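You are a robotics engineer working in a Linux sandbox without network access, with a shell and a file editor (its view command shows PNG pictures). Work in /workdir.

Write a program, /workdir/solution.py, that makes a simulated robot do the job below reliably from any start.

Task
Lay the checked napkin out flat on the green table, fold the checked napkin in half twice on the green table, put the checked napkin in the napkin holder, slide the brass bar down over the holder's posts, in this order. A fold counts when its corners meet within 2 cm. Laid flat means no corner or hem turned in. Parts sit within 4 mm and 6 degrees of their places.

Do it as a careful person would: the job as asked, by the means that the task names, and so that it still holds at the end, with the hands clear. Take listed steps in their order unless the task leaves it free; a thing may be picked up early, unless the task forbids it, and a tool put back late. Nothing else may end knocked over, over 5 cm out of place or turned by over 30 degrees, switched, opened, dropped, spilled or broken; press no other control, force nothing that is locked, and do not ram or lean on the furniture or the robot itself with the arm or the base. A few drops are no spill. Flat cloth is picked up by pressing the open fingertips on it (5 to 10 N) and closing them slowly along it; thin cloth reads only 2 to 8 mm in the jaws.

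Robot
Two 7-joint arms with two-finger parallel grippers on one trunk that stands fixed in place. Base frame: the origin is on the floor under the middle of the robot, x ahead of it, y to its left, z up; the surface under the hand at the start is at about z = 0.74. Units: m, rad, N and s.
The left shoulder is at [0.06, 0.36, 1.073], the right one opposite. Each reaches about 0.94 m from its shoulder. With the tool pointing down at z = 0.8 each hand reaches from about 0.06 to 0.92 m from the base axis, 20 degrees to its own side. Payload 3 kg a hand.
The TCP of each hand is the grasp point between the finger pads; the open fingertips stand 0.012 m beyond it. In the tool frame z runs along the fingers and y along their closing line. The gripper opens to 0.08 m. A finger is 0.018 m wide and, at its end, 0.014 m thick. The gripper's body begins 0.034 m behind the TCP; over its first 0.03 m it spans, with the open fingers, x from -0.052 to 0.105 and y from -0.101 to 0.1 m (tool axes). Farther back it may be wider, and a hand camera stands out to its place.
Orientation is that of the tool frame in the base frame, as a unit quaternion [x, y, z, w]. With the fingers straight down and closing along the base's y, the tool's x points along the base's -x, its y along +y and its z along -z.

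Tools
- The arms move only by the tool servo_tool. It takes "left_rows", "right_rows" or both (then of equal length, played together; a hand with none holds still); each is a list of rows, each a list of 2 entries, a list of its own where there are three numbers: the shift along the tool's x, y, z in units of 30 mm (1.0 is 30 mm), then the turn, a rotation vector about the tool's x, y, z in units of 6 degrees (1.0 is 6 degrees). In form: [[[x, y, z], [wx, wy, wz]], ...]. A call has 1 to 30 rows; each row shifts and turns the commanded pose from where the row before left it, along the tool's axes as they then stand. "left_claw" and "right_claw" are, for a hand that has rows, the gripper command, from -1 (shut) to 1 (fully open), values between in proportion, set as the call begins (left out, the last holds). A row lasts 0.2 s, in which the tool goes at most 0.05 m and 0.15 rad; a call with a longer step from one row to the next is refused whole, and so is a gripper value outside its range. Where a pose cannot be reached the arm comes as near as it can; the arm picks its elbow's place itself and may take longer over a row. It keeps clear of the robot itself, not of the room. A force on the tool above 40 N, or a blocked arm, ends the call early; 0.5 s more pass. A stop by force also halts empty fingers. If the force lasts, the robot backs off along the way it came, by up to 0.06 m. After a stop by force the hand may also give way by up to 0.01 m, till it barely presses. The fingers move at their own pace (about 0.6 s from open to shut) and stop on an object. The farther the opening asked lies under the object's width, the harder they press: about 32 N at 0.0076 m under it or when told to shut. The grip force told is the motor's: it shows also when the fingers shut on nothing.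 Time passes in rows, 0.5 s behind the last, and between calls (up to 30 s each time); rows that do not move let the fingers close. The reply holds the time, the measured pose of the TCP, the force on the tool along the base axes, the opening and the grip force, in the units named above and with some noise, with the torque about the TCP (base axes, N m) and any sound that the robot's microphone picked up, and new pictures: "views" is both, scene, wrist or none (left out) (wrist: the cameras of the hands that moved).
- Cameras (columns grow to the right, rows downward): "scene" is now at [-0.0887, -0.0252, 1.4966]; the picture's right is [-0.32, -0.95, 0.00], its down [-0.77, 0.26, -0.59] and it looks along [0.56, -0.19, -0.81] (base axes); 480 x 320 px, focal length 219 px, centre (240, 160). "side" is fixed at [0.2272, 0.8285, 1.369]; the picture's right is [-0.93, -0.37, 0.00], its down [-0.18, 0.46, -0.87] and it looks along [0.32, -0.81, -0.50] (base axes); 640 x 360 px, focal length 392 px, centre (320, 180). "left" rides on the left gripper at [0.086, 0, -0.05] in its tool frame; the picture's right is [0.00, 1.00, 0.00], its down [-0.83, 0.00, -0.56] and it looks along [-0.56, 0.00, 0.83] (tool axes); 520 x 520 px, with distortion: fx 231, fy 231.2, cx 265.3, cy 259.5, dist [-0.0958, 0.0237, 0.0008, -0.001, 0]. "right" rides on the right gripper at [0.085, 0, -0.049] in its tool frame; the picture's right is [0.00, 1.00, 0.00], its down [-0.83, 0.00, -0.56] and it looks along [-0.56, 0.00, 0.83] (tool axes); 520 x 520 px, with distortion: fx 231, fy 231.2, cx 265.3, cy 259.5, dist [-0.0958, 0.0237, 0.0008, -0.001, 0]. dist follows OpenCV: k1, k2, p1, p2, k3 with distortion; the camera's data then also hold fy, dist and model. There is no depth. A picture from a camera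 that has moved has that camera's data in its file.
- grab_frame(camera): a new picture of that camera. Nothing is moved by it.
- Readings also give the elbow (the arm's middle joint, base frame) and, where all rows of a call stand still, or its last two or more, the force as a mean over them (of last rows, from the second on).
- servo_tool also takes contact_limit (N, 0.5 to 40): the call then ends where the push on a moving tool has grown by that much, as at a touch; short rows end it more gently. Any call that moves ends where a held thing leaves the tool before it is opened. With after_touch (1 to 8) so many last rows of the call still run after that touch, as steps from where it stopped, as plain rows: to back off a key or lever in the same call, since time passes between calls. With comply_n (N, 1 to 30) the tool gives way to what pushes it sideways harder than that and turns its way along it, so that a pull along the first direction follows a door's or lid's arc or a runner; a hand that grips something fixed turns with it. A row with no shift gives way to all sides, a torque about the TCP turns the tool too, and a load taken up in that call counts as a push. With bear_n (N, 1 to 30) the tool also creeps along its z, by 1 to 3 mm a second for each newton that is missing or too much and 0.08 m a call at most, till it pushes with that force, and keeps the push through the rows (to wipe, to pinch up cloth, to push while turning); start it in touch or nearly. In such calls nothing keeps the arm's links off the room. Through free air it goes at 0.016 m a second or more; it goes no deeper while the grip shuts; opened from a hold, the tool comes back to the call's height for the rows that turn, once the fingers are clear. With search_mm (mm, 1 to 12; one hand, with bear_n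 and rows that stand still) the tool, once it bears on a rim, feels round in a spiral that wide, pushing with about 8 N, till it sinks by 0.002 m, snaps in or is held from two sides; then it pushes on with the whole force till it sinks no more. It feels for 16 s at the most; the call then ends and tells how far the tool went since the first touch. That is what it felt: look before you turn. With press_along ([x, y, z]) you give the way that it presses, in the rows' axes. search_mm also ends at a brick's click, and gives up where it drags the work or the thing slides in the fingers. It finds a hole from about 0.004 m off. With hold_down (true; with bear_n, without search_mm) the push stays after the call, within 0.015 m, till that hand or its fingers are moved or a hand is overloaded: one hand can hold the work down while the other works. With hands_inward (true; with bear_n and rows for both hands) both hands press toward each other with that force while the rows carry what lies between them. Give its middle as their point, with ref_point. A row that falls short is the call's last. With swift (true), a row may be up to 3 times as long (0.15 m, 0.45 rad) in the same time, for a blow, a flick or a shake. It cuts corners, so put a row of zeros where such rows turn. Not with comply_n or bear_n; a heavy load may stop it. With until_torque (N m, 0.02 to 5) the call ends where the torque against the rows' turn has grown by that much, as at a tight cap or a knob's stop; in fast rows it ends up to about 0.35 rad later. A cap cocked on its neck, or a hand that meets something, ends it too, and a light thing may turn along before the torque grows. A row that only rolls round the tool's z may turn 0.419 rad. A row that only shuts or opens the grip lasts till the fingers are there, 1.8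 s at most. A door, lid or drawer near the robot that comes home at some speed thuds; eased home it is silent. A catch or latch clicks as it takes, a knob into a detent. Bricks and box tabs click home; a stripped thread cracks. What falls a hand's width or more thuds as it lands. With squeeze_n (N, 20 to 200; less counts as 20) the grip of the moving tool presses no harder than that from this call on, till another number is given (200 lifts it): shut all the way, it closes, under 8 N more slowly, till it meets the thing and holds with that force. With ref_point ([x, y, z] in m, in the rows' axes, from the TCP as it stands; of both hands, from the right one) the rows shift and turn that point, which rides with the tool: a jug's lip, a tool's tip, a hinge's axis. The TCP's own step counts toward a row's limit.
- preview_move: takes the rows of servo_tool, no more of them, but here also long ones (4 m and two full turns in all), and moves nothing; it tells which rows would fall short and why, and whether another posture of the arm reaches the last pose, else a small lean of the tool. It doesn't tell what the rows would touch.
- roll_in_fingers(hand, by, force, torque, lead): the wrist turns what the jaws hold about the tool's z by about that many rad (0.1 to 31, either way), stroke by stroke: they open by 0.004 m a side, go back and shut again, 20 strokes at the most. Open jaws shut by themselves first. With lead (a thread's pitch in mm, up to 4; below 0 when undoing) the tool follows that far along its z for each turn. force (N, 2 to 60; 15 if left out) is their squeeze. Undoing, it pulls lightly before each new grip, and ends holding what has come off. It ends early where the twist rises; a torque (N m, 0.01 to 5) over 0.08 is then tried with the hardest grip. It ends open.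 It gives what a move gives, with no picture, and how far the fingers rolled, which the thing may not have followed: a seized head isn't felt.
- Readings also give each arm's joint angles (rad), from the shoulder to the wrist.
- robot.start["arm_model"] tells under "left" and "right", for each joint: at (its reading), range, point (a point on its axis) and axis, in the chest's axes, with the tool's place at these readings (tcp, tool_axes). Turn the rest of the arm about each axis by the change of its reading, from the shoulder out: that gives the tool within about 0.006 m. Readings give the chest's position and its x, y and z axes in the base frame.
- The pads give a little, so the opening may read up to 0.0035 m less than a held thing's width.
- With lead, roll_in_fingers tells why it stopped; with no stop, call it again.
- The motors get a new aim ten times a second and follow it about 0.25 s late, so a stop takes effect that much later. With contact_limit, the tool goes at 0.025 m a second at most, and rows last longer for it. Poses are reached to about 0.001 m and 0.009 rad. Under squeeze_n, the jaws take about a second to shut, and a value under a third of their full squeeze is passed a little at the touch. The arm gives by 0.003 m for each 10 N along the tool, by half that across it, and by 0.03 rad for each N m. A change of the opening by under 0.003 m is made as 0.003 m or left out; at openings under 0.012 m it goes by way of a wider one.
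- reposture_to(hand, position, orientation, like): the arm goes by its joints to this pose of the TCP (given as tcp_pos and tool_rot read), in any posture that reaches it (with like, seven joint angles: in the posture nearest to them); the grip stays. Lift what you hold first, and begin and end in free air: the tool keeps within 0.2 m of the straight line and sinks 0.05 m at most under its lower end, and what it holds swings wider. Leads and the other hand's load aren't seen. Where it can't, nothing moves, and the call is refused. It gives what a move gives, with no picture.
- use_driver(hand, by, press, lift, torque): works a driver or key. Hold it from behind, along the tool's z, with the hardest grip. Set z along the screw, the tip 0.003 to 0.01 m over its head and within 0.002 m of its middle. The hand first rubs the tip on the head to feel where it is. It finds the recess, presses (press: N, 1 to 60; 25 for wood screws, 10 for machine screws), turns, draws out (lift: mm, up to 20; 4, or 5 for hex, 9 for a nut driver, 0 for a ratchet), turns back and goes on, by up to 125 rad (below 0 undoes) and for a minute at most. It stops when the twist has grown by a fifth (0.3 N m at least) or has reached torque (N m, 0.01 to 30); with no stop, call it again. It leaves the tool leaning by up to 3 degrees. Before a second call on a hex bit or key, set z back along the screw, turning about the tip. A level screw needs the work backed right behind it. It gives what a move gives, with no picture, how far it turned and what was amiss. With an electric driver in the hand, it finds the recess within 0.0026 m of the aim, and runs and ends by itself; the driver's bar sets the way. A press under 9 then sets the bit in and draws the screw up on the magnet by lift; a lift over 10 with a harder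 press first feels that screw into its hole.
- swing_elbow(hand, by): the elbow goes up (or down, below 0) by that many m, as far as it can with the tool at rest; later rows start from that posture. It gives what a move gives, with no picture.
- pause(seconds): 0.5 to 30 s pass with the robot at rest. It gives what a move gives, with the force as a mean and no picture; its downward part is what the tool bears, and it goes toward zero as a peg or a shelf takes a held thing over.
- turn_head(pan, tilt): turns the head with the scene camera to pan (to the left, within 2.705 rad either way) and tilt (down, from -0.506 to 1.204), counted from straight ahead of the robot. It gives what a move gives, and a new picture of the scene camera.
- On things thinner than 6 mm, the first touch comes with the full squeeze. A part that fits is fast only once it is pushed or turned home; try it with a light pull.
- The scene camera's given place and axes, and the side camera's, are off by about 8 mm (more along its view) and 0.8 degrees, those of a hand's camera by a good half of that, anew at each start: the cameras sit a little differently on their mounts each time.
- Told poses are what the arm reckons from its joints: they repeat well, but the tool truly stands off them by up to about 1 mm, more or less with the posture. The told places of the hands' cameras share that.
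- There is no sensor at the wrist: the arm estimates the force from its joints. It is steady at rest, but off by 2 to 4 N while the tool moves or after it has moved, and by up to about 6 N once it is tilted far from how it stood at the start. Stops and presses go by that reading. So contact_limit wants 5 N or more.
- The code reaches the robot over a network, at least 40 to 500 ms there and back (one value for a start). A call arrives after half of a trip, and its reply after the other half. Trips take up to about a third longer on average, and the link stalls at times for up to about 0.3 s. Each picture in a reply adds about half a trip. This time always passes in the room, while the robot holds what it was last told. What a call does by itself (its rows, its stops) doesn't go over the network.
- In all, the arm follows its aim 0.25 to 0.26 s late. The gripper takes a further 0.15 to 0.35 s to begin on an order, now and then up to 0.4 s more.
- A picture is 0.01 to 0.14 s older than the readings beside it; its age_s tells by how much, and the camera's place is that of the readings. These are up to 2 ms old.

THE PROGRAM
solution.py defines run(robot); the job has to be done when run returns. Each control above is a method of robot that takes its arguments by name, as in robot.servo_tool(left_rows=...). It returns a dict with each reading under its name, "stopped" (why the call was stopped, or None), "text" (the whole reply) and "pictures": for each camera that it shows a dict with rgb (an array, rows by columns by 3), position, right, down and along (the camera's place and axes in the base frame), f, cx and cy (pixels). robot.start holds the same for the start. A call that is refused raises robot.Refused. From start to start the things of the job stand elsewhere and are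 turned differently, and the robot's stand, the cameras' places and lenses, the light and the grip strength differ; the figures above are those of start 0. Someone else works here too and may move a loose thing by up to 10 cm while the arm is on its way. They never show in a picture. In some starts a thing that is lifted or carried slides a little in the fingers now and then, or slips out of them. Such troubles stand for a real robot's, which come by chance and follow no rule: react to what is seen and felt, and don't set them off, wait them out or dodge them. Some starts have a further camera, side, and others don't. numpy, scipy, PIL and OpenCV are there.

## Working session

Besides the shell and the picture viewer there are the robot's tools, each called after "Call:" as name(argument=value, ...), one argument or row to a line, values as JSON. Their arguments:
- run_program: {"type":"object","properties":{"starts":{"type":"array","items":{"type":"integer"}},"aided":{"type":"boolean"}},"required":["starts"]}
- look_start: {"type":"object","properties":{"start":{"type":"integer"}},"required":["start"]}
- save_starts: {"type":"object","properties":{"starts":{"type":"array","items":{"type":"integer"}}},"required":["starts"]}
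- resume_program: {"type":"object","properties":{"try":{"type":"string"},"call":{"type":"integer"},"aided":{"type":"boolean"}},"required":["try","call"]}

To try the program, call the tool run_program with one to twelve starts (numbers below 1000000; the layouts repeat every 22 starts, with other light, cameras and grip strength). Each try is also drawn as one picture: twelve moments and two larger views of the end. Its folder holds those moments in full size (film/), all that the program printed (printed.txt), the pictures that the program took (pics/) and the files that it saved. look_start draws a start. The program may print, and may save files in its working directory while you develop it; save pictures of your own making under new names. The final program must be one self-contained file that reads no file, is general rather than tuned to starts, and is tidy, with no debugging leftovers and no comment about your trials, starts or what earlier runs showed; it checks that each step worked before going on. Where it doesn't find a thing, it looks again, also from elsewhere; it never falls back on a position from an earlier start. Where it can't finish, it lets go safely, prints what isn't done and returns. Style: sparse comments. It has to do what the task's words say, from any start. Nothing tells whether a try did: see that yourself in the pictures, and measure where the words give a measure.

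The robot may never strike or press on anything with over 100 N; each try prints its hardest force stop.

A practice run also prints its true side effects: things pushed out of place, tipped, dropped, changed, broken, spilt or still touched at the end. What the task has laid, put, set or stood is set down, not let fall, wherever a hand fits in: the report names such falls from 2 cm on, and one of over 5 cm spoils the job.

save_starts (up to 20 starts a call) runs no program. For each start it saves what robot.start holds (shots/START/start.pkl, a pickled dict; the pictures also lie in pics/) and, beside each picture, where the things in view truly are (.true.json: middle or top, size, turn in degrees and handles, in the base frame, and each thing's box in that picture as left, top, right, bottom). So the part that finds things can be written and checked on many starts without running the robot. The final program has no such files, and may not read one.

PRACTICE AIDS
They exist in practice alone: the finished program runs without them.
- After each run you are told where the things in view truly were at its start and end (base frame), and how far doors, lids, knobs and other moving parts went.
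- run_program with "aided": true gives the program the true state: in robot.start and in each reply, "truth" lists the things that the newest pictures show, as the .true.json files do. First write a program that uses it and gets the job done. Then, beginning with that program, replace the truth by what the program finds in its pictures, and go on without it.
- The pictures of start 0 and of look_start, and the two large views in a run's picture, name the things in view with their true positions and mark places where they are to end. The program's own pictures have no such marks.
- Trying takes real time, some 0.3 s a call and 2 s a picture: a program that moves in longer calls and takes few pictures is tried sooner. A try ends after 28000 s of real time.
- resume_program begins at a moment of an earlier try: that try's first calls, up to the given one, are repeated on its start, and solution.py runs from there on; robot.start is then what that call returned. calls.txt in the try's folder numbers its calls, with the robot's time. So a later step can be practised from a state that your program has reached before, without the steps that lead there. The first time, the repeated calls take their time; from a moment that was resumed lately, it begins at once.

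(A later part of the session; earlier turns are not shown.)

View /workdir/v/m0.png

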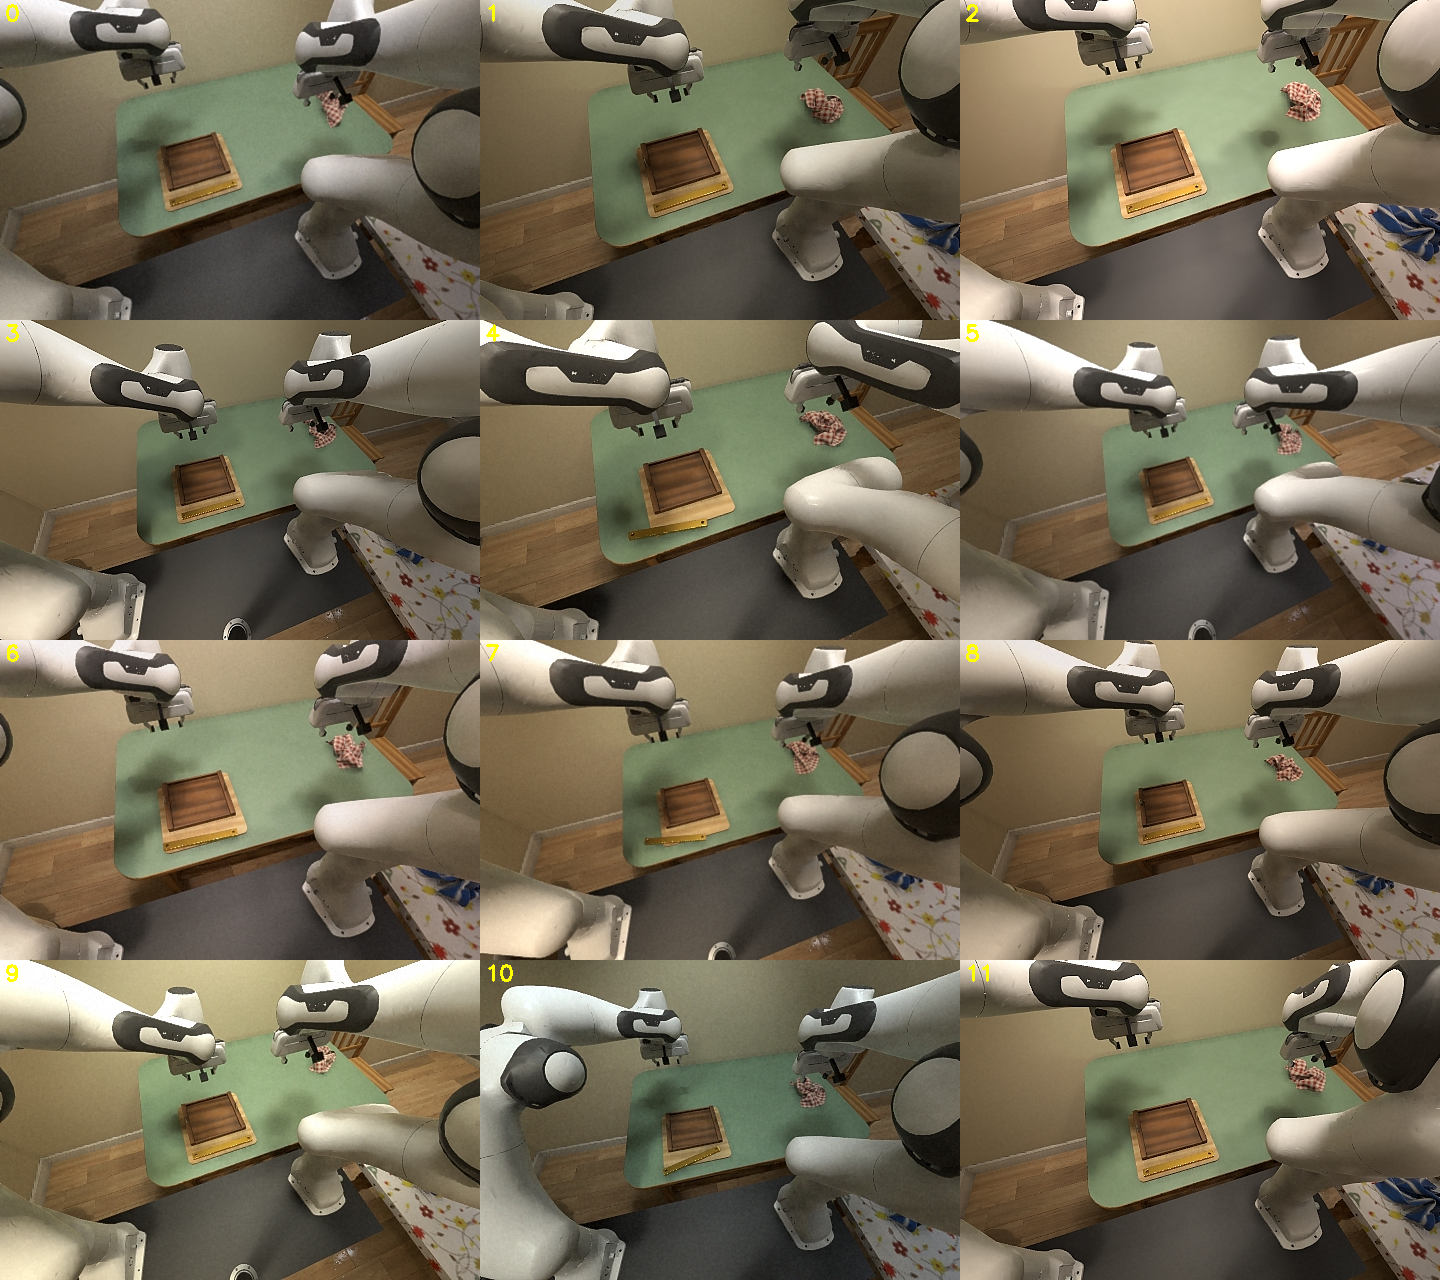

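View /workdir/v/m1.png

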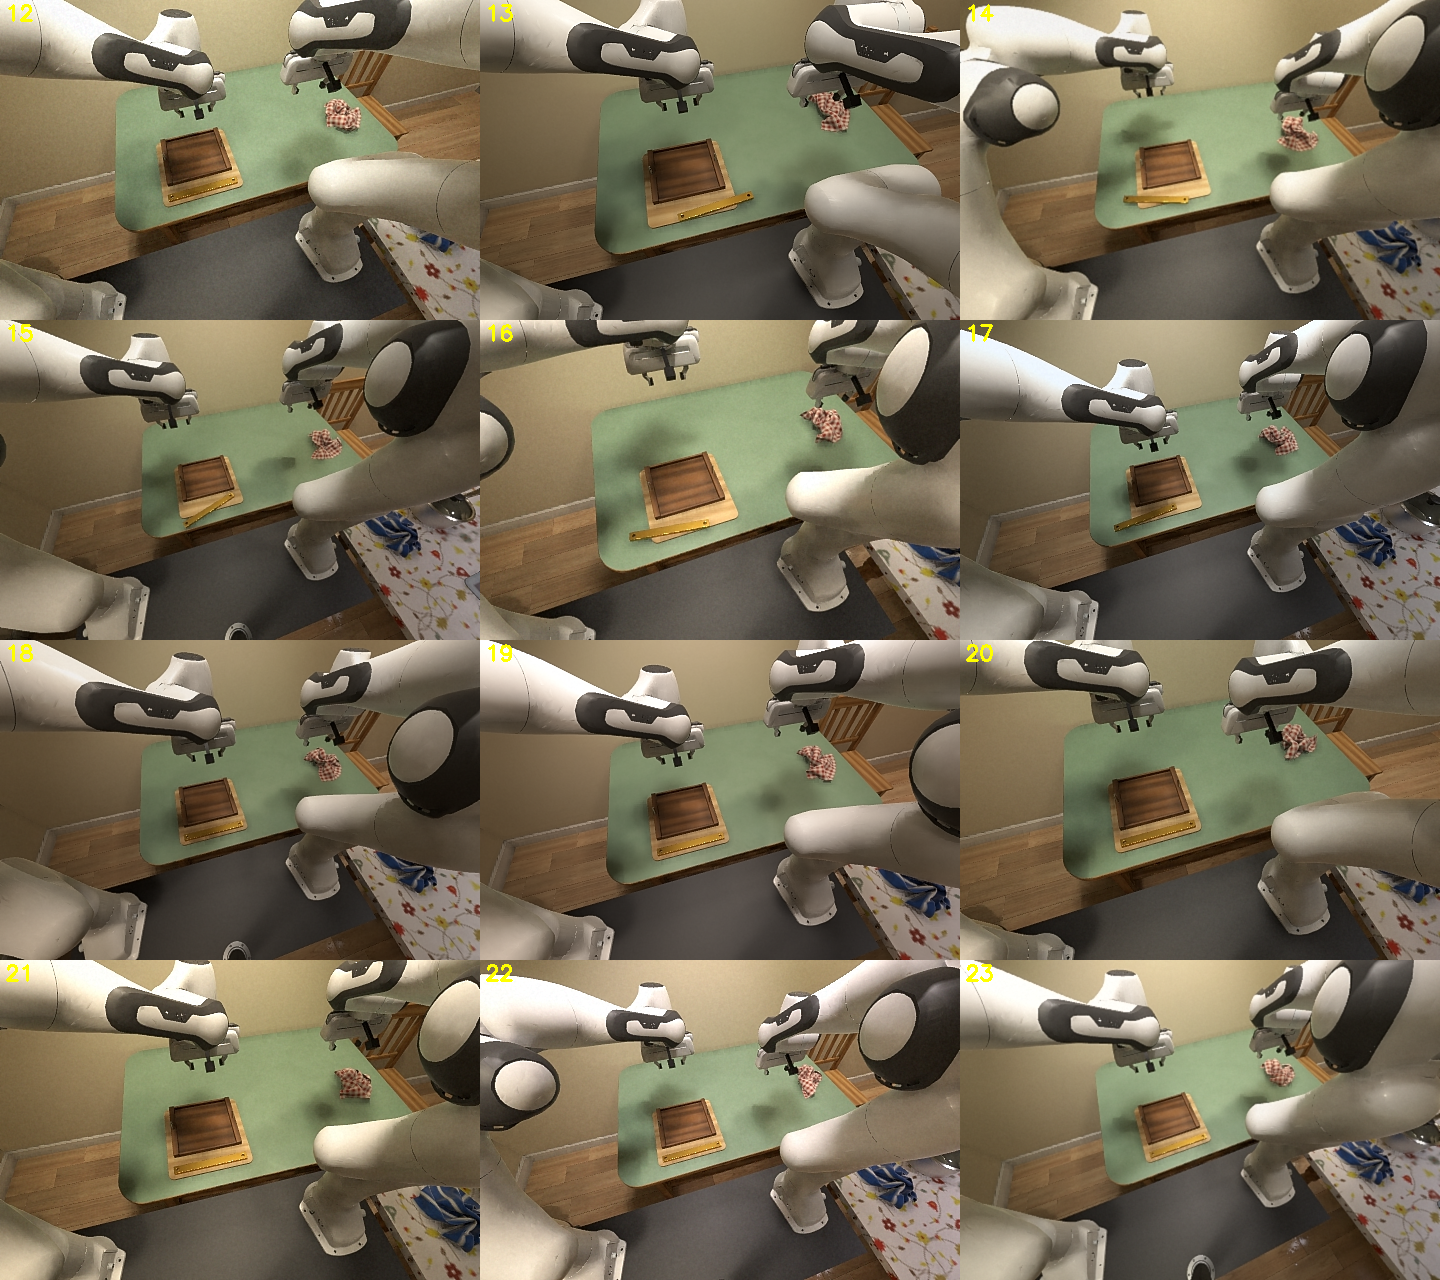

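```bash
cd /workdir; mkdir -p src; cat > src/base.py <<'E'
import time
import numpy as np
import cv2
from scipy import ndimage, optimize
from scipy.spatial.transform import Rotation as Rot

HANDS = ("left", "right")
DOWN = Rot.from_quat([0, 1, 0, 0])


def tool(yaw=0.0, pitch=0.0, roll=0.0):
    """Fingers down, turned by yaw; pitch > 0 leans the fingertips away from the camera's side (degrees)."""
    return Rot.from_euler("ZYX", [yaw, -pitch, roll], degrees=True) * DOWN


class Bot:
    def __init__(self, robot):
        self.robot = robot
        self.s = dict(robot.start)

    def call(self, name, **args):
        reply = getattr(self.robot, name)(**args)
        self.s.update(reply)
        return reply

    def pos(self, hand):
        return np.array(self.s[hand + "_tcp_pos"], float)

    def rot(self, hand):
        return Rot.from_quat(self.s[hand + "_tool_rot"])

    def gap(self, hand):
        return self.s[hand + "_finger_gap"]

    def force(self, hand):
        return np.array(self.s[hand + "_contact_force"], float)

    def rows(self, hand, poses):
        p, r = self.pos(hand), self.rot(hand)
        out = []
        for q, s in poses:
            out.append([(r.inv().apply(q - p) / 0.03).tolist(), ((r.inv() * s).as_rotvec() / np.radians(6)).tolist()])
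            p, r = q, s
        return out

    def follow(self, paths, **args):
        n = len(next(iter(paths.values())))
        views = args.pop("views", None)
        for i in range(0, n, 30):
            rows = {h + "_rows": self.rows(h, p[i:i + 30]) for h, p in paths.items()}
            if views and i + 30 >= n:
                args["views"] = views
            reply = self.call("servo_tool", **rows, **args)
            if reply["stopped"]:
                break
        return reply

    def move(self, step=0.04, turn=0.12, **args):
        goals = {h: args.pop(h) for h in HANDS if h in args}
        legs = {}
        for h, way in goals.items():
            way = way if isinstance(way, list) else [way]
            p, r = self.pos(h), self.rot(h)
            legs[h] = []
            for q, s in way:
                q, s = p if q is None else np.array(q, float), r if s is None else s
                legs[h].append((p, r, q - p, (r.inv() * s).as_rotvec()))
                p, r = q, s
        paths = {h: [] for h in goals}
        for k in range(len(next(iter(legs.values())))):
            n = max(max(np.linalg.norm(l[k][2]) / step, np.linalg.norm(l[k][3]) / turn, 1) for l in legs.values())
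            n = int(np.ceil(n))
            for h, l in legs.items():
                p, r, dp, dw = l[k]
                paths[h] += [(p + dp * i / n, r * Rot.from_rotvec(dw * i / n)) for i in range(1, n + 1)]
        return self.follow(paths, **args)

    def still(self, hands, n=1, **args):
        return self.call("servo_tool", **{h + "_rows": [[[0, 0, 0], [0, 0, 0]]] * n for h in hands}, **args)

    def frame(self, camera):
        return self.call("grab_frame", camera=camera)["pictures"][camera]
E
cat > src/e1.py <<'E'
import pickle, os
def run(robot):
    b = Bot(robot)
    t0=time.time()
    print(os.getcwd(), os.listdir('.'))
    def log(tag):
        print(tag, 'real %.1f'%(time.time()-t0), 't',b.s['t'], b.s['stopped'], b.pos('left'), b.pos('right'), b.force('right'), b.gap('right'))
    def nap(): return [t for t in b.s['truth'] if t['name']=='checked napkin'][0]
    print(b.s['truth'])
    c=np.array(nap()['centre'])
    r=b.move(right=([c[0]-0.03,c[1],0.92],tool(0,-20)), left=([0.42,-0.02,0.93],tool(0,-20)),views='wrist'); log('look'); print(r['text'])
    b.move(right=([c[0]-0.02,c[1],0.85],tool(0,0)), left=([0.40,0.09,0.85],tool(0,0)),views='wrist'); log('look2')
    b.move(right=([c[0],c[1],0.76],None),step=0.02); log('down')
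    b.move(right=([c[0],c[1],0.74],None),contact_limit=6); log('touch')
    r=b.still(['right'],6,right_claw=-1,views='wrist'); log('shut'); print(r['text'])
    b.move(right=[([c[0],c[1],1.0],None),([0.55,-0.45,1.22],None)],left=[([0.40,0.09,1.0],None),([0.5,-0.1,1.0],tool(-90,45))],views='both'); log('lift')
    b.frame('side'); log('side')
    print(nap())
    b.call('pause',seconds=3); log('pause')
    b.frame('left'); log('left')
    print(nap())
E
cat src/base.py src/e1.py > solution.py
```

```text
(no output)
```

Call:
run_program(
  starts=[0],
  aided=true,
)

```text
start 0: the program ran to its end; ended at 24 s after 9 calls; force stops 0; side effects: check napkin is still touched; picture: runs/003_start0/film.png
truly, at the start (base frame, m): checked napkin middle [0.598, -0.769, 0.763], its own corners [[0.69, -0.733, 0.741], [0.639, -0.831, 0.746], [0.643, -0.822, 0.763], [0.462, -0.673, 0.743]], 22% lying open; green table top [0.646, -0.3, 0.74], turned -90.0 degrees; napkin holder top [0.492, -0.02, 0.756], turned -90.0 degrees; brass bar middle [0.327, -0.02, 0.757], turned -90.0 degrees; napkin holder middle [0.492, -0.02, 0.784], turned -90.0 degrees; slim maple board middle [0.455, -0.02, 0.745], turned -90.0 degrees
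truly, at the end (base frame, m): checked napkin middle [0.559, -0.451, 1.189], its own corners [[0.617, -0.406, 1.113], [0.581, -0.492, 1.099], [0.596, -0.479, 1.165], [0.478, -0.399, 1.115]], 15% lying open; green table top [0.646, -0.3, 0.74], turned -90.0 degrees; napkin holder top [0.492, -0.02, 0.756], turned -90.0 degrees; brass bar middle [0.327, -0.02, 0.757], turned -90.0 degrees; napkin holder middle [0.492, -0.02, 0.784], turned -90.0 degrees; slim maple board middle [0.455, -0.02, 0.745], turned -90.0 degrees
 5.0 t 4.4 None [0.4004 0.0901 0.8511] [ 0.5783 -0.7689  0.8504] [ 0.5 -0.5  1.9] 0.0801
down real 8.5 t 6.3 None [0.4    0.0905 0.8501] [ 0.5989 -0.7685  0.7606] [-1.2 -0.6  1.4] 0.0801
touch real 12.4 t 7.6 stopped in row 1 (right hand): the force on the tool changed by as much as was asked; the commanded pose now lies on the row's line, as far along as the tool got [0.4    0.0904 0.8501] [ 0.5989 -0.769   0.7556] [ 0.2 -1.7  2.3] 0.0801
shut real 33.6 t 14.3 None [0.4    0.0904 0.8501] [ 0.5986 -0.7685  0.7562] [-1.6 -1.1  4.1] 0.0042
t: 14.3
left_tcp_pos: [0.4, 0.0904, 0.8501]
left_tool_rot: [0.0, 1.0, 0.0, -0.002]
left_contact_force: [-0.5, -0.9, 0.6]
left_mean force: [-0.4, -0.91, 0.8]
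left_torque: [-0.08, -0.1, -0.05]
left_finger_gap: 0.0801
left_grip_force: 0.1
left_joint angles: [0.525, 0.119, 0.138, 2.618, -0.037, 0.41, 0.696]
left_elbow: [0.157, 0.2909, 1.377]
right_tcp_pos: [0.5986, -0.7685, 0.7562]
right_tool_rot: [-0.001, 1.0, -0.002, 0.001]
right_contact_force: [-1.6, -1.1, 4.1]
right_mean force: [-1.03, -1.26, 3.78]
right_torque: [0.17, -0.08, -0.05]
right_finger_gap: 0.0042
right_grip_force: 6.6
right_joint angles: [-0.611, 0.846, -0.042, 1.653, 0.047, 0.641, -0.679]
right_elbow: [0.2969, -0.5298, 1.2211]
right joints allow a turn about the tool's z of: [3.142, -3.491]
chest position: [-0.0001, 0.0, 1.073]
chest axes: [[1.0, 0.0, 0.0001], [0.0, 1.0, -0.0001], [-0.0001, 0.0001, 1.0]]
head pan, tilt: [-0.323, 0.941]
lift real 54.7 t 19.4 None [ 0.5005 -0.1005  0.9991] [ 0.5507 -0.4507  1.2196] [ 0.1 -1.5 -0.5] 0.0037
side real 56.4 t 19.4 None [ 0.5005 -0.1005  0.9991] [ 0.5507 -0.4507  1.2196] [ 0.1 -1.5 -0.5] 0.0037
{'name': 'checked napkin', 'centre': [0.559, -0.451, 1.189], 'corners': [[0.663, -0.478, 1.161], [0.501, -0.381, 1.132], [0.456, -0.447, 1.196], [0.64, -0.505, 1.148]], 'top_z': 1.247, 'own_corners': [[0.619, -0.407, 1.113], [0.582, -0.489, 1.098], [0.595, -0.479, 1.165], [0.477, -0.399, 1.115]], 'lies_open': 0.15}
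pause real 63.3 t 23.6 None [ 0.5003 -0.1001  0.9993] [ 0.5509 -0.4509  1.2194] [-0.4 -0.6 -0.4] 0.0037
left real 64.3 t 23.6 None [ 0.5003 -0.1001  0.9993] [ 0.5509 -0.4509  1.2194] [-0.4 -0.6 -0.4] 0.0037
{'name': 'checked napkin', 'centre': [0.559, -0.451, 1.189], 'corners': [[0.663, -0.477, 1.161], [0.502, -0.381, 1.132], [0.456, -0.447, 1.196], [0.628, -0.512, 1.14]], 'top_z': 1.247, 'own_corners': [[0.616, -0.406, 1.113], [0.581, -0.492, 1.099], [0.596, -0.479, 1.165], [0.478, -0.4, 1.115]], 'lies_open': 0.15}
```

```bash
cd /workdir; ls -R runs/003_start0; head -c 2500 runs/003_start0/printed.txt; cat runs/003_start0/calls.txt | cut -c1-200
```

```text
runs/003_start0:
calls.txt
film
film.png
pics
printed.txt
solution.py

runs/003_start0/film:
00_0s.png
01_0s.png
02_6s.png
03_6s.png
04_6s.png
05_14s.png
06_14s.png
07_19s.png
08_19s.png
09_19s.png
10_24s.png
11_24s.png

runs/003_start0/pics:
000_left.json
000_left.png
000_right.json
000_right.png
000_scene.json
000_scene.png
000_side.json
000_side.png
001_left.json
001_left.png
001_right.json
001_right.png
002_left.json
002_left.png
002_right.json
002_right.png
006_right.json
006_right.png
008_left.json
008_left.png
008_right.json
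008_right.png
008_scene.json
008_scene.png
009_side.json
009_side.png
011_left.json
011_left.png
/workdir/runs/003_start0 ['.link', 'solution.py', 'printed.txt', 'pics']
[{'name': 'checked napkin', 'centre': [0.598, -0.769, 0.763], 'corners': [[0.685, -0.722, 0.751], [0.462, -0.673, 0.743], [0.474, -0.729, 0.769], [0.638, -0.844, 0.741]], 'top_z': 0.805, 'own_corners': [[0.69, -0.733, 0.741], [0.639, -0.831, 0.746], [0.643, -0.822, 0.763], [0.462, -0.673, 0.743]], 'lies_open': 0.22}, {'name': 'green table', 'top': [0.646, -0.3, 0.74], 'size': [1.16, 0.762], 'yaw': -90.0}, {'name': 'napkin holder', 'top': [0.492, -0.02, 0.756], 'size': [0.206, 0.206], 'yaw': -90.0}, {'name': 'brass bar', 'centre': [0.327, -0.02, 0.757], 'size': [0.258, 0.026, 0.014], 'yaw': -90.0, 'tilt': 0, 'foot_top_z': [0.75, 0.764]}, {'name': 'napkin holder', 'centre': [0.492, -0.02, 0.784], 'size': [0.25, 0.226, 0.068], 'yaw': -90.0, 'tilt': 0, 'foot_top_z': [0.75, 0.818]}, {'name': 'slim maple board', 'centre': [0.455, -0.02, 0.745], 'size': [0.3, 0.31, 0.01], 'yaw': -90.0, 'tilt': 0, 'foot_top_z': [0.74, 0.75]}]
look real 3.0 t 2.8 None [ 0.4203 -0.0198  0.9299] [ 0.5678 -0.7691  0.9197] [0.3 0.3 0. ] 0.0801
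t: 2.8
left_tcp_pos: [0.4203, -0.0198, 0.9299]
left_tool_rot: [0.0, 0.985, 0.0, -0.174]
left_contact_force: [-0.6, -0.1, 1.4]
left_torque: [0.1, -0.23, 0.03]
left_finger_gap: 0.0801
left_grip_force: 0.1
left_joint angles: [0.531, 0.257, 0.218, 2.094, 0.208, 1.066, 0.623]
left_elbow: [0.187, 0.2651, 1.3581]
right_tcp_pos: [0.5678, -0.7691, 0.9197]
right_tool_rot: [0.0, 0.985, 0.002, -0.174]
right_contact_force: [0.3, 0.3, 0.0]
right_torque: [-0.07, -0.06, -0.09]
right_finger_gap: 0.0801
right_grip_force: 0.0
right_joint angles: [-0.517, 0.651, -0.138, 1.489, -0.126, 1.295, -0.586]
right_elbow: [0.278, -0.496, 1.2749]
left joints allow a turn about the tool's z of: [5.061, -1.396]
right joints allow a turn about the tool's z of: [3.142, -3.316]
chest position: [0.0001, -0.0003, 1.073]
chest axes: [[1.0, 0.0, -0.0001], [0.0, 1.0, 0.0001], [0.0001, -0.0001, 1.0]]
head pan, tilt: [-0.323, 0.941]
look2 real 5.0 t 4.4 None [0.4004 0.0901 0.8511] [ 0.5783 -0.7689  0.8504] [ 0.5 -0.5  1.9] 0.0801
down real 8.5 t 6.3 None [0.4    0.0905 0.8501] [ 0.5989 -0.7685  0.7606] [-1.2 -0.6  1.4] 0.0801
touch real 12.4 t 7.6 stopped in row 1 (right hand): the force on the tool changed by as much as was asked; the commanded pose now lies on the row's line, as far along as the tool got [0.4    0.0904 0.8501] [ 0.5989 -0.769   0.7556] [ 0.2 -1.7  2.3] 0.0801
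shut real 33.6 t 14.3 None [0.4    0.091 2.8 s servo_tool
2 4.4 s servo_tool
3 6.3 s servo_tool
4 7.6 s servo_tool
5 14.3 s servo_tool
6 19.4 s servo_tool
7 19.9 s grab_frame
8 23.6 s pause
9 23.8 s grab_frame
```

View /workdir/runs/003_start0/film.png

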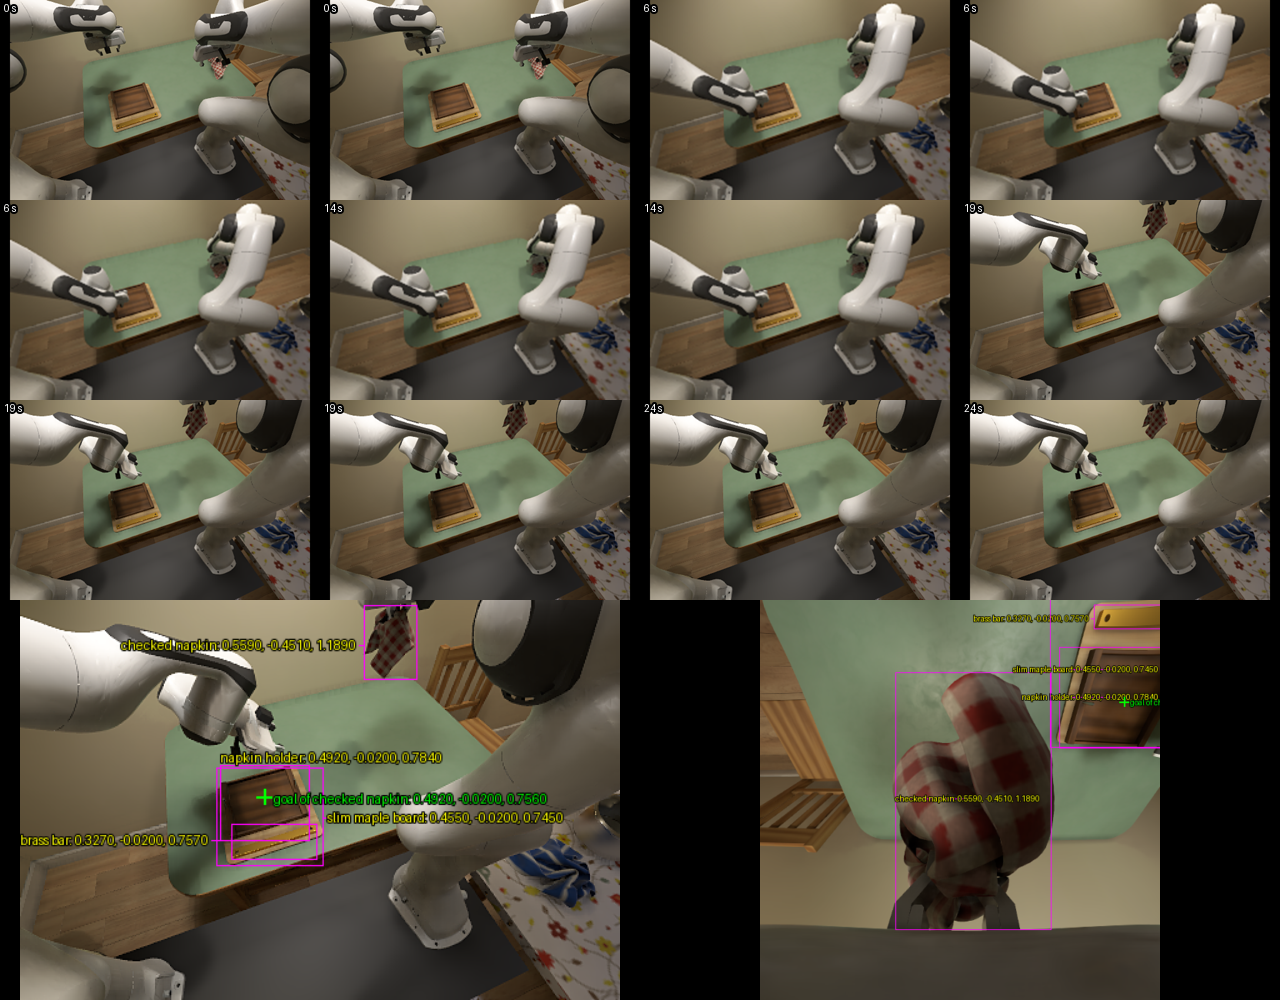

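```bash
cd /workdir; cat > mo.py <<'E'
import sys,cv2,numpy as np
# mo.py out cols size files...
out,cols,size=sys.argv[1],int(sys.argv[2]),int(sys.argv[3])
ims=[]
for f in sys.argv[4:]:
    im=cv2.imread(f)
    s=size/max(im.shape[:2]); im=cv2.resize(im,None,fx=s,fy=s,interpolation=cv2.INTER_AREA if s<1 else cv2.INTER_CUBIC)
    cv2.putText(im,f.split('/')[-1][:-4],(4,16),0,0.5,(0,255,255),1)
    ims.append(im)
H=max(i.shape[0] for i in ims);W=max(i.shape[1] for i in ims)
ims=[cv2.copyMakeBorder(i,0,H-i.shape[0],0,W-i.shape[1],cv2.BORDER_CONSTANT) for i in ims]
while len(ims)%cols: ims.append(ims[0]*0)
cv2.imwrite(out,np.vstack([np.hstack(ims[r:r+cols]) for r in range(0,len(ims),cols)]))
E
cd runs/003_start0/pics; python3 /workdir/mo.py /workdir/v/a.png 3 520 001_left.png 002_left.png 001_right.png 002_right.png 008_left.png 009_side.png
```

```text
(no output)
```

View /workdir/v/a.png

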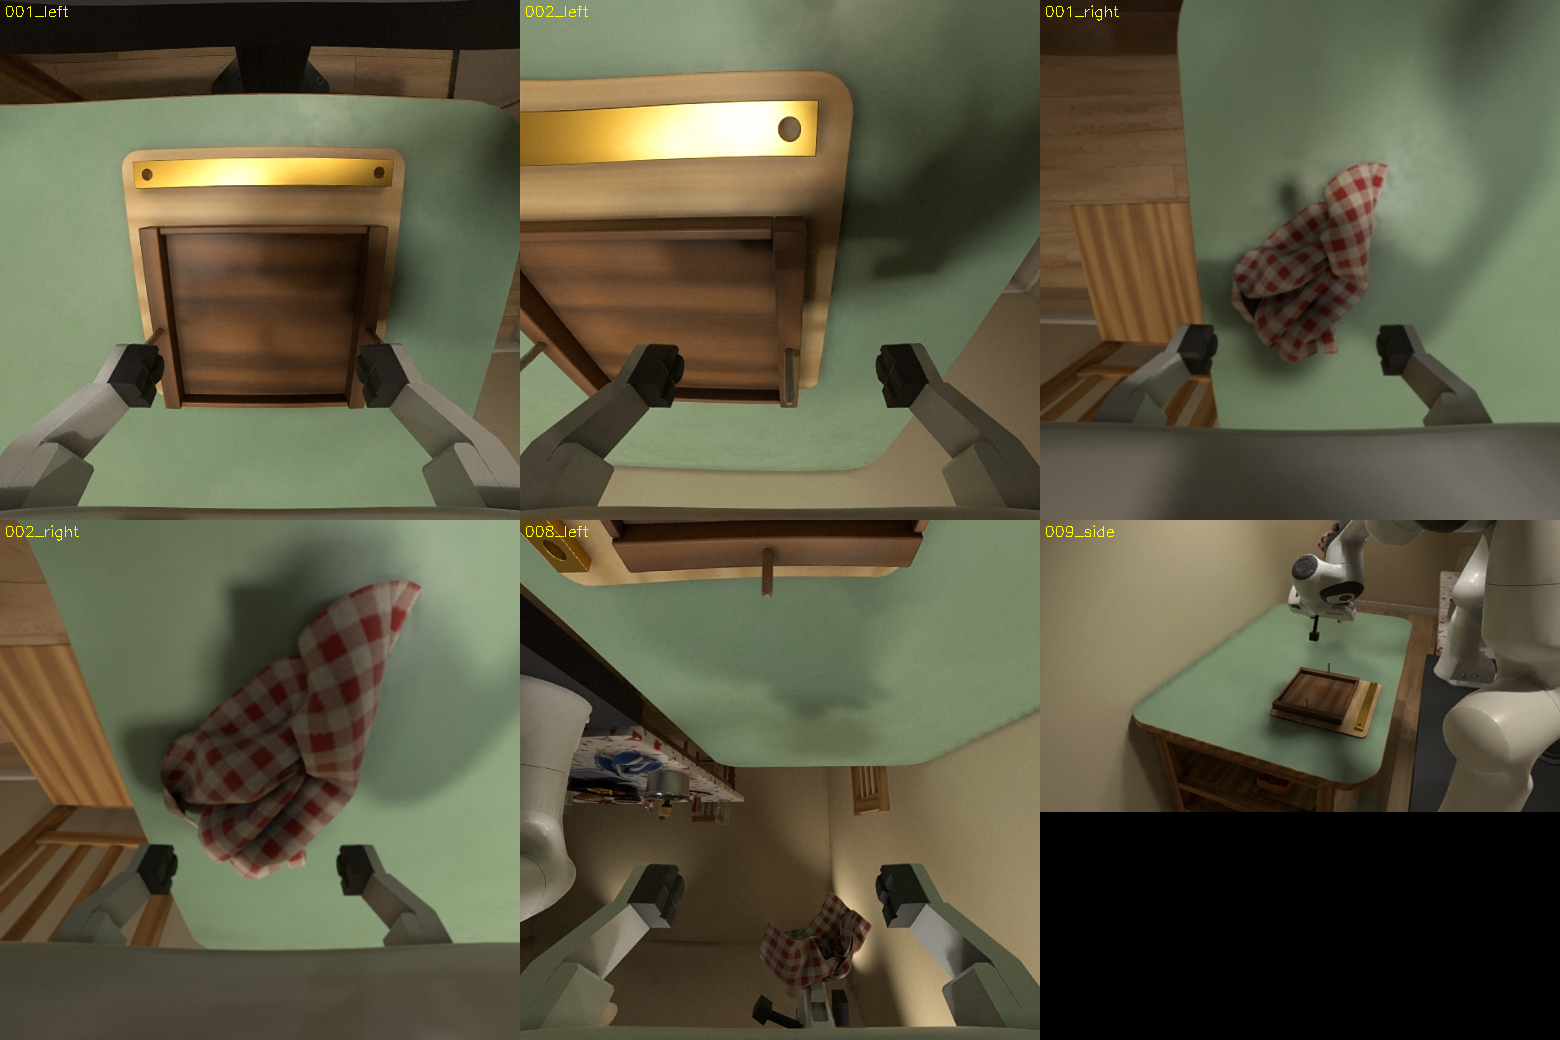

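```bash
cd /workdir; cat > src/e2.py <<'E'
def run(robot):
    b = Bot(robot)
    t0=time.time()
    np.set_printoptions(precision=3,suppress=True)
    def nap(): 
        l=[t for t in b.s.get('truth',[]) if t['name']=='checked napkin']
        return l[0] if l else None
    def log(tag):
        print(tag, 'real %.1f'%(time.time()-t0), 't',b.s['t'], (b.s['stopped'] or '')[:40], b.pos('right'), b.force('right'), b.gap('right'), b.s['right_grip_force'])
    def truth():
        n=nap(); print('   ',n and (n['own_corners'],n['lies_open']))
    n=nap(); c=np.array(n['centre']); K=np.array(n['own_corners'])
    k=K[np.argmax(np.linalg.norm(K[:,:2]-c[:2],axis=1))]
    d=(c-k)[:2]; d/=np.linalg.norm(d)
    g=k[:2]+0.02*d
    yaw=(np.degrees(np.arctan2(d[1],d[0]))+90)%180-90
    b.move(right=([g[0],g[1],0.83],tool(yaw)), left=([0.45,0.1,1.05],tool(-70,45)),right_claw=0,views='wrist'); log('over')
    b.move(right=([g[0],g[1],0.765],None),step=0.03); log('down')
    b.move(right=([g[0],g[1],0.745],None),contact_limit=6); log('touch')
    b.still(['right'],1,right_claw=-1,views='wrist'); log('shut')
    b.move(right=[([g[0],g[1],0.9],None),([0.5,-0.45,1.28],tool(0))],views='both'); log('lift'); truth()
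    b.frame('left'); 
    b.move(right=[([0.5,-0.45,1.32],None),([0.5,-0.45,1.22],None)]*2,step=0.1,swift=True); log('shake')
    b.frame('left'); truth()
    b.move(right=[([0.75,-0.45,1.25],None),([0.7,-0.45,1.1],None),([0.5,-0.45,0.85],None),([0.35,-0.45,0.77],None)],step=0.03); log('lay')
    b.still(['right'],1,right_claw=0); log('open')
    b.move(right=([0.5,-0.45,1.05],tool(0,-25)),right_claw=1,views='wrist'); log('look'); truth()
E
cat src/base.py src/e2.py > solution.py
```

```text
(no output)
```

Call:
run_program(
  starts=[0,1,2,3],
  aided=true,
)

```text
start 0: the program ran to its end; ended at 30 s after 12 calls; force stops 0; side effects: none; picture: runs/004_start0/film.png
truly, at the start (base frame, m): checked napkin middle [0.598, -0.769, 0.763], its own corners [[0.69, -0.733, 0.741], [0.639, -0.831, 0.746], [0.643, -0.822, 0.763], [0.462, -0.673, 0.743]], 22% lying open; green table top [0.646, -0.3, 0.74], turned -90.0 degrees; napkin holder top [0.492, -0.02, 0.756], turned -90.0 degrees; brass bar middle [0.327, -0.02, 0.757], turned -90.0 degrees; napkin holder middle [0.492, -0.02, 0.784], turned -90.0 degrees; slim maple board middle [0.455, -0.02, 0.745], turned -90.0 degrees
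truly, at the end (base frame, m): checked napkin middle [0.598, -0.769, 0.762], its own corners [[0.69, -0.733, 0.741], [0.639, -0.831, 0.746], [0.643, -0.823, 0.763], [0.465, -0.664, 0.741]], 22% lying open; green table top [0.646, -0.3, 0.74], turned -90.0 degrees; napkin holder top [0.492, -0.02, 0.756], turned -90.0 degrees; brass bar middle [0.327, -0.02, 0.757], turned -90.0 degrees; napkin holder middle [0.492, -0.02, 0.784], turned -90.0 degrees; slim maple board middle [0.455, -0.02, 0.745], turned -90.0 degrees
over real 3.5 t 3.1  [ 0.479 -0.684  0.83 ] [-1.7 -0.8  1.1] 0.04 0.0
down real 4.9 t 4.6  [ 0.478 -0.685  0.765] [-1.1 -0.4  0.7] 0.04 0.1
touch real 7.6 t 6.1 stopped in row 1 (right hand): the force [ 0.479 -0.686  0.754] [-1.1 -1.3  1.3] 0.04 0.0
shut real 19.8 t 11.8  [ 0.478 -0.685  0.754] [0.6 0.6 0.4] 0.0002 0.0
lift real 24.7 t 15.9  [ 0.499 -0.449  1.28 ] [-1.1  0.2  2. ] 0.0002 0.0
    ([[0.69, -0.733, 0.741], [0.639, -0.831, 0.746], [0.643, -0.823, 0.763], [0.465, -0.664, 0.741]], 0.22)
shake real 26.6 t 18.4  [ 0.5   -0.451  1.221] [-1.7 -1.   1.4] 0.0002 0.1
    ([[0.69, -0.733, 0.741], [0.639, -0.831, 0.746], [0.643, -0.823, 0.763], [0.465, -0.664, 0.741]], 0.22)
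lay real 32.6 t 26.7  [ 0.35 -0.45  0.77] [-0.4  0.1  1. ] 0.0002 0.0
open real 33.4 t 27.9  [ 0.35  -0.451  0.771] [-0.9 -1.8  1.3] 0.0403 0.1
look real 35.3 t 30.2  [ 0.499 -0.45   1.051] [ 2.3  0.  -0.3] 0.0801 0.1
    ([[0.69, -0.733, 0.741], [0.639, -0.831, 0.746], [0.643, -0.823, 0.763], [0.465, -0.664, 0.741]], 0.22)

start 1: the program ran to its end; ended at 27 s after 12 calls; force stops 0; side effects: none; picture: runs/004_start1/film.png
truly, at the start (base frame, m): checked napkin middle [0.519, -0.756, 0.76], its own corners [[0.61, -0.705, 0.741], [0.564, -0.824, 0.752], [0.56, -0.811, 0.757], [0.453, -0.69, 0.741]], 25% lying open; green table top [0.596, -0.35, 0.74], turned -90.0 degrees; napkin holder top [0.442, -0.07, 0.756], turned -90.0 degrees; brass bar middle [0.277, -0.07, 0.757], turned -90.0 degrees; napkin holder middle [0.442, -0.07, 0.784], turned -90.0 degrees; slim maple board middle [0.405, -0.07, 0.745], turned -90.0 degrees
truly, at the end (base frame, m): checked napkin middle [0.392, -0.432, 0.755], its own corners [[0.367, -0.462, 0.742], [0.379, -0.537, 0.741], [0.428, -0.441, 0.741], [0.53, -0.413, 0.753]], 20% lying open; green table top [0.596, -0.35, 0.74], turned -90.0 degrees; napkin holder top [0.442, -0.07, 0.756], turned -90.0 degrees; brass bar middle [0.277, -0.07, 0.757], turned -90.0 degrees; napkin holder middle [0.442, -0.07, 0.784], turned -90.0 degrees; slim maple board middle [0.405, -0.07, 0.745], turned -90.0 degrees
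over real 2.9 t 3.0  [ 0.592 -0.715  0.831] [-0.9  1.1  2.1] 0.04 0.1
down real 4.9 t 4.3  [ 0.593 -0.715  0.766] [-0.7  1.   0.9] 0.04 0.0
touch real 8.6 t 5.7 stopped in row 1 (right hand): the force [ 0.593 -0.714  0.755] [0.5 1.2 2.5] 0.04 0.1
shut real 15.3 t 7.6  [ 0.593 -0.714  0.756] [-1.6  1.5  4.5] 0.0036 12.0
lift real 32.5 t 11.4  [ 0.497 -0.452  1.28 ] [-1.3  0.5  0. ] 0.0031 23.9
    ([[0.493, -0.451, 1.219], [0.487, -0.517, 1.176], [0.384, -0.414, 1.057], [0.498, -0.424, 1.062]], 0.14)
shake real 44.3 t 14.4  [ 0.5   -0.45   1.219] [-0.3  1.6  1. ] 0.0031 24.0
    ([[0.496, -0.449, 1.159], [0.49, -0.515, 1.115], [0.391, -0.431, 0.995], [0.506, -0.44, 1.003]], 0.12)
lay real 82.7 t 23.3  [ 0.35  -0.451  0.77 ] [0.5 0.4 2.1] 0.0034 23.8
open real 87.1 t 24.5  [ 0.35  -0.45   0.771] [0.2 0.2 1.7] 0.0403 0.1
look real 91.9 t 26.8  [ 0.5   -0.449  1.05 ] [-0.6  1.6  2.1] 0.0801 0.0
    ([[0.367, -0.462, 0.742], [0.379, -0.537, 0.741], [0.428, -0.441, 0.741], [0.53, -0.413, 0.753]], 0.2)

start 2: the program ran to its end; ended at 28 s after 12 calls; force stops 0; side effects: none; picture: runs/004_start2/film.png
truly, at the start (base frame, m): checked napkin middle [0.547, -0.731, 0.76], its own corners [[0.65, -0.701, 0.741], [0.567, -0.777, 0.741], [0.573, -0.781, 0.778], [0.492, -0.62, 0.741]], 26% lying open; green table top [0.596, -0.3, 0.74], turned -90.0 degrees; napkin holder top [0.442, -0.02, 0.756], turned -90.0 degrees; brass bar middle [0.277, -0.02, 0.757], turned -90.0 degrees; napkin holder middle [0.442, -0.02, 0.784], turned -90.0 degrees; slim maple board middle [0.405, -0.02, 0.745], turned -90.0 degrees
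truly, at the end (base frame, m): checked napkin middle [0.556, -0.463, 0.752], its own corners [[0.536, -0.384, 0.741], [0.684, -0.546, 0.76], [0.625, -0.421, 0.741], [0.333, -0.442, 0.741]], 39% lying open; green table top [0.596, -0.3, 0.74], turned -90.0 degrees; napkin holder top [0.442, -0.02, 0.756], turned -90.0 degrees; brass bar middle [0.277, -0.02, 0.757], turned -90.0 degrees; napkin holder middle [0.442, -0.02, 0.784], turned -90.0 degrees; slim maple board middle [0.405, -0.02, 0.745], turned -90.0 degrees
over real 3.2 t 3.2  [ 0.501 -0.638  0.829] [ 1.   0.4 -0.2] 0.0399 0.0
down real 4.7 t 4.9  [ 0.501 -0.639  0.766] [ 1.3 -0.6  1.8] 0.0399 0.0
touch real 7.4 t 6.5 stopped in row 1 (right hand): the force [ 0.501 -0.638  0.754] [ 1.3 -0.4  1.6] 0.0399 0.2
shut real 11.6 t 8.1  [ 0.501 -0.638  0.754] [ 1.3 -0.3  1.3] 0.0018 43.1
lift real 25.2 t 12.1  [ 0.501 -0.449  1.279] [ 1.  -0.2  0.2] 0.0018 43.2
    ([[0.547, -0.352, 1.001], [0.535, -0.528, 0.841], [0.481, -0.41, 0.947], [0.486, -0.449, 1.282]], 0.15)
shake real 31.4 t 14.9  [ 0.5   -0.45   1.221] [1.4 0.6 1.2] 0.0018 42.3
    ([[0.495, -0.363, 0.942], [0.549, -0.512, 0.781], [0.469, -0.402, 0.891], [0.486, -0.45, 1.224]], 0.15)
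lay real 56.2 t 23.7  [ 0.35 -0.45  0.77] [ 1.3 -0.9  0.5] 0.0018 42.9
open real 59.4 t 25.1  [ 0.35 -0.45  0.77] [ 1.1 -0.9  0.7] 0.0395 0.1
look real 62.5 t 27.4  [ 0.499 -0.449  1.05 ] [-0.7 -0.3  2. ] 0.0794 0.0
    ([[0.536, -0.384, 0.741], [0.684, -0.546, 0.76], [0.625, -0.421, 0.741], [0.333, -0.442, 0.741]], 0.39)

start 3: the program ran to its end; ended at 26 s after 12 calls; force stops 0; side effects: none; picture: runs/004_start3/film.png
truly, at the start (base frame, m): checked napkin middle [0.598, -0.76, 0.76], its own corners [[0.698, -0.708, 0.741], [0.639, -0.82, 0.741], [0.624, -0.823, 0.756], [0.471, -0.656, 0.741]], 29% lying open; green table top [0.596, -0.3, 0.74], turned -90.0 degrees; napkin holder top [0.442, -0.02, 0.756], turned -90.0 degrees; brass bar middle [0.277, -0.02, 0.757], turned -90.0 degrees; napkin holder middle [0.442, -0.02, 0.784], turned -90.0 degrees; slim maple board middle [0.405, -0.02, 0.745], turned -90.0 degrees
truly, at the end (base frame, m): checked napkin middle [0.547, -0.459, 0.751], its own corners [[0.517, -0.409, 0.741], [0.752, -0.481, 0.741], [0.617, -0.409, 0.749], [0.325, -0.444, 0.741]], 48% lying open; green table top [0.596, -0.3, 0.74], turned -90.0 degrees; napkin holder top [0.442, -0.02, 0.756], turned -90.0 degrees; brass bar middle [0.277, -0.02, 0.757], turned -90.0 degrees; napkin holder middle [0.442, -0.02, 0.784], turned -90.0 degrees; slim maple board middle [0.405, -0.02, 0.745], turned -90.0 degrees
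over real 3.0 t 3.0  [ 0.486 -0.669  0.829] [ 2.8 -0.3  0.3] 0.04 0.1
down real 4.3 t 4.4  [ 0.487 -0.668  0.766] [-0.2  0.4  2.6] 0.04 0.1
touch real 7.3 t 5.9 stopped in row 1 (right hand): the force [ 0.486 -0.669  0.753] [ 1.6 -1.   2.6] 0.04 0.0
shut real 11.6 t 7.4  [ 0.486 -0.669  0.754] [ 1.6 -1.1  1.9] 0.0015 26.4
lift real 23.2 t 11.1  [ 0.498 -0.449  1.279] [ 1.2  0.  -0.1] 0.0015 26.5
    ([[0.43, -0.413, 1.02], [0.609, -0.428, 0.853], [0.488, -0.407, 0.947], [0.488, -0.448, 1.265]], 0.18)
shake real 29.6 t 13.7  [ 0.501 -0.45   1.221] [ 1.3  0.3 -0.4] 0.0015 25.7
    ([[0.447, -0.454, 0.957], [0.593, -0.449, 0.789], [0.5, -0.422, 0.886], [0.491, -0.448, 1.207]], 0.16)
lay real 53.0 t 21.9  [ 0.35  -0.45   0.769] [ 1.4 -0.6 -1.1] 0.0015 26.1
open real 56.1 t 23.4  [ 0.35 -0.45  0.77] [ 1.3 -0.5 -1. ] 0.0397 0.0
look real 59.9 t 25.7  [ 0.498 -0.45   1.051] [-0.2 -0.2 -1.5] 0.0797 0.1
    ([[0.517, -0.409, 0.741], [0.752, -0.481, 0.741], [0.617, -0.409, 0.749], [0.325, -0.444, 0.741]], 0.48)
```

```bash
cd /workdir; ls runs
```

```text
003_start0
004_start0
004_start1
004_start2
004_start3
```

```bash
cd /workdir/runs; ls 004_start2/pics | grep png | tr '\n' ' '; python3 ../mo.py ../v/a.png 4 400 $(for s in 0 2 3; do f=($(ls 004_start$s/pics/*_right.png)); l=($(ls 004_start$s/pics/*_left.png)); echo ${f[1]} ${f[2]} ${l[-1]} ${f[-1]}; done)
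```

```text
000_left.png 000_right.png 000_scene.png 000_side.png 001_left.png 001_right.png 005_right.png 006_right.png 006_scene.png 007_left.png 009_left.png 014_right.png 
```

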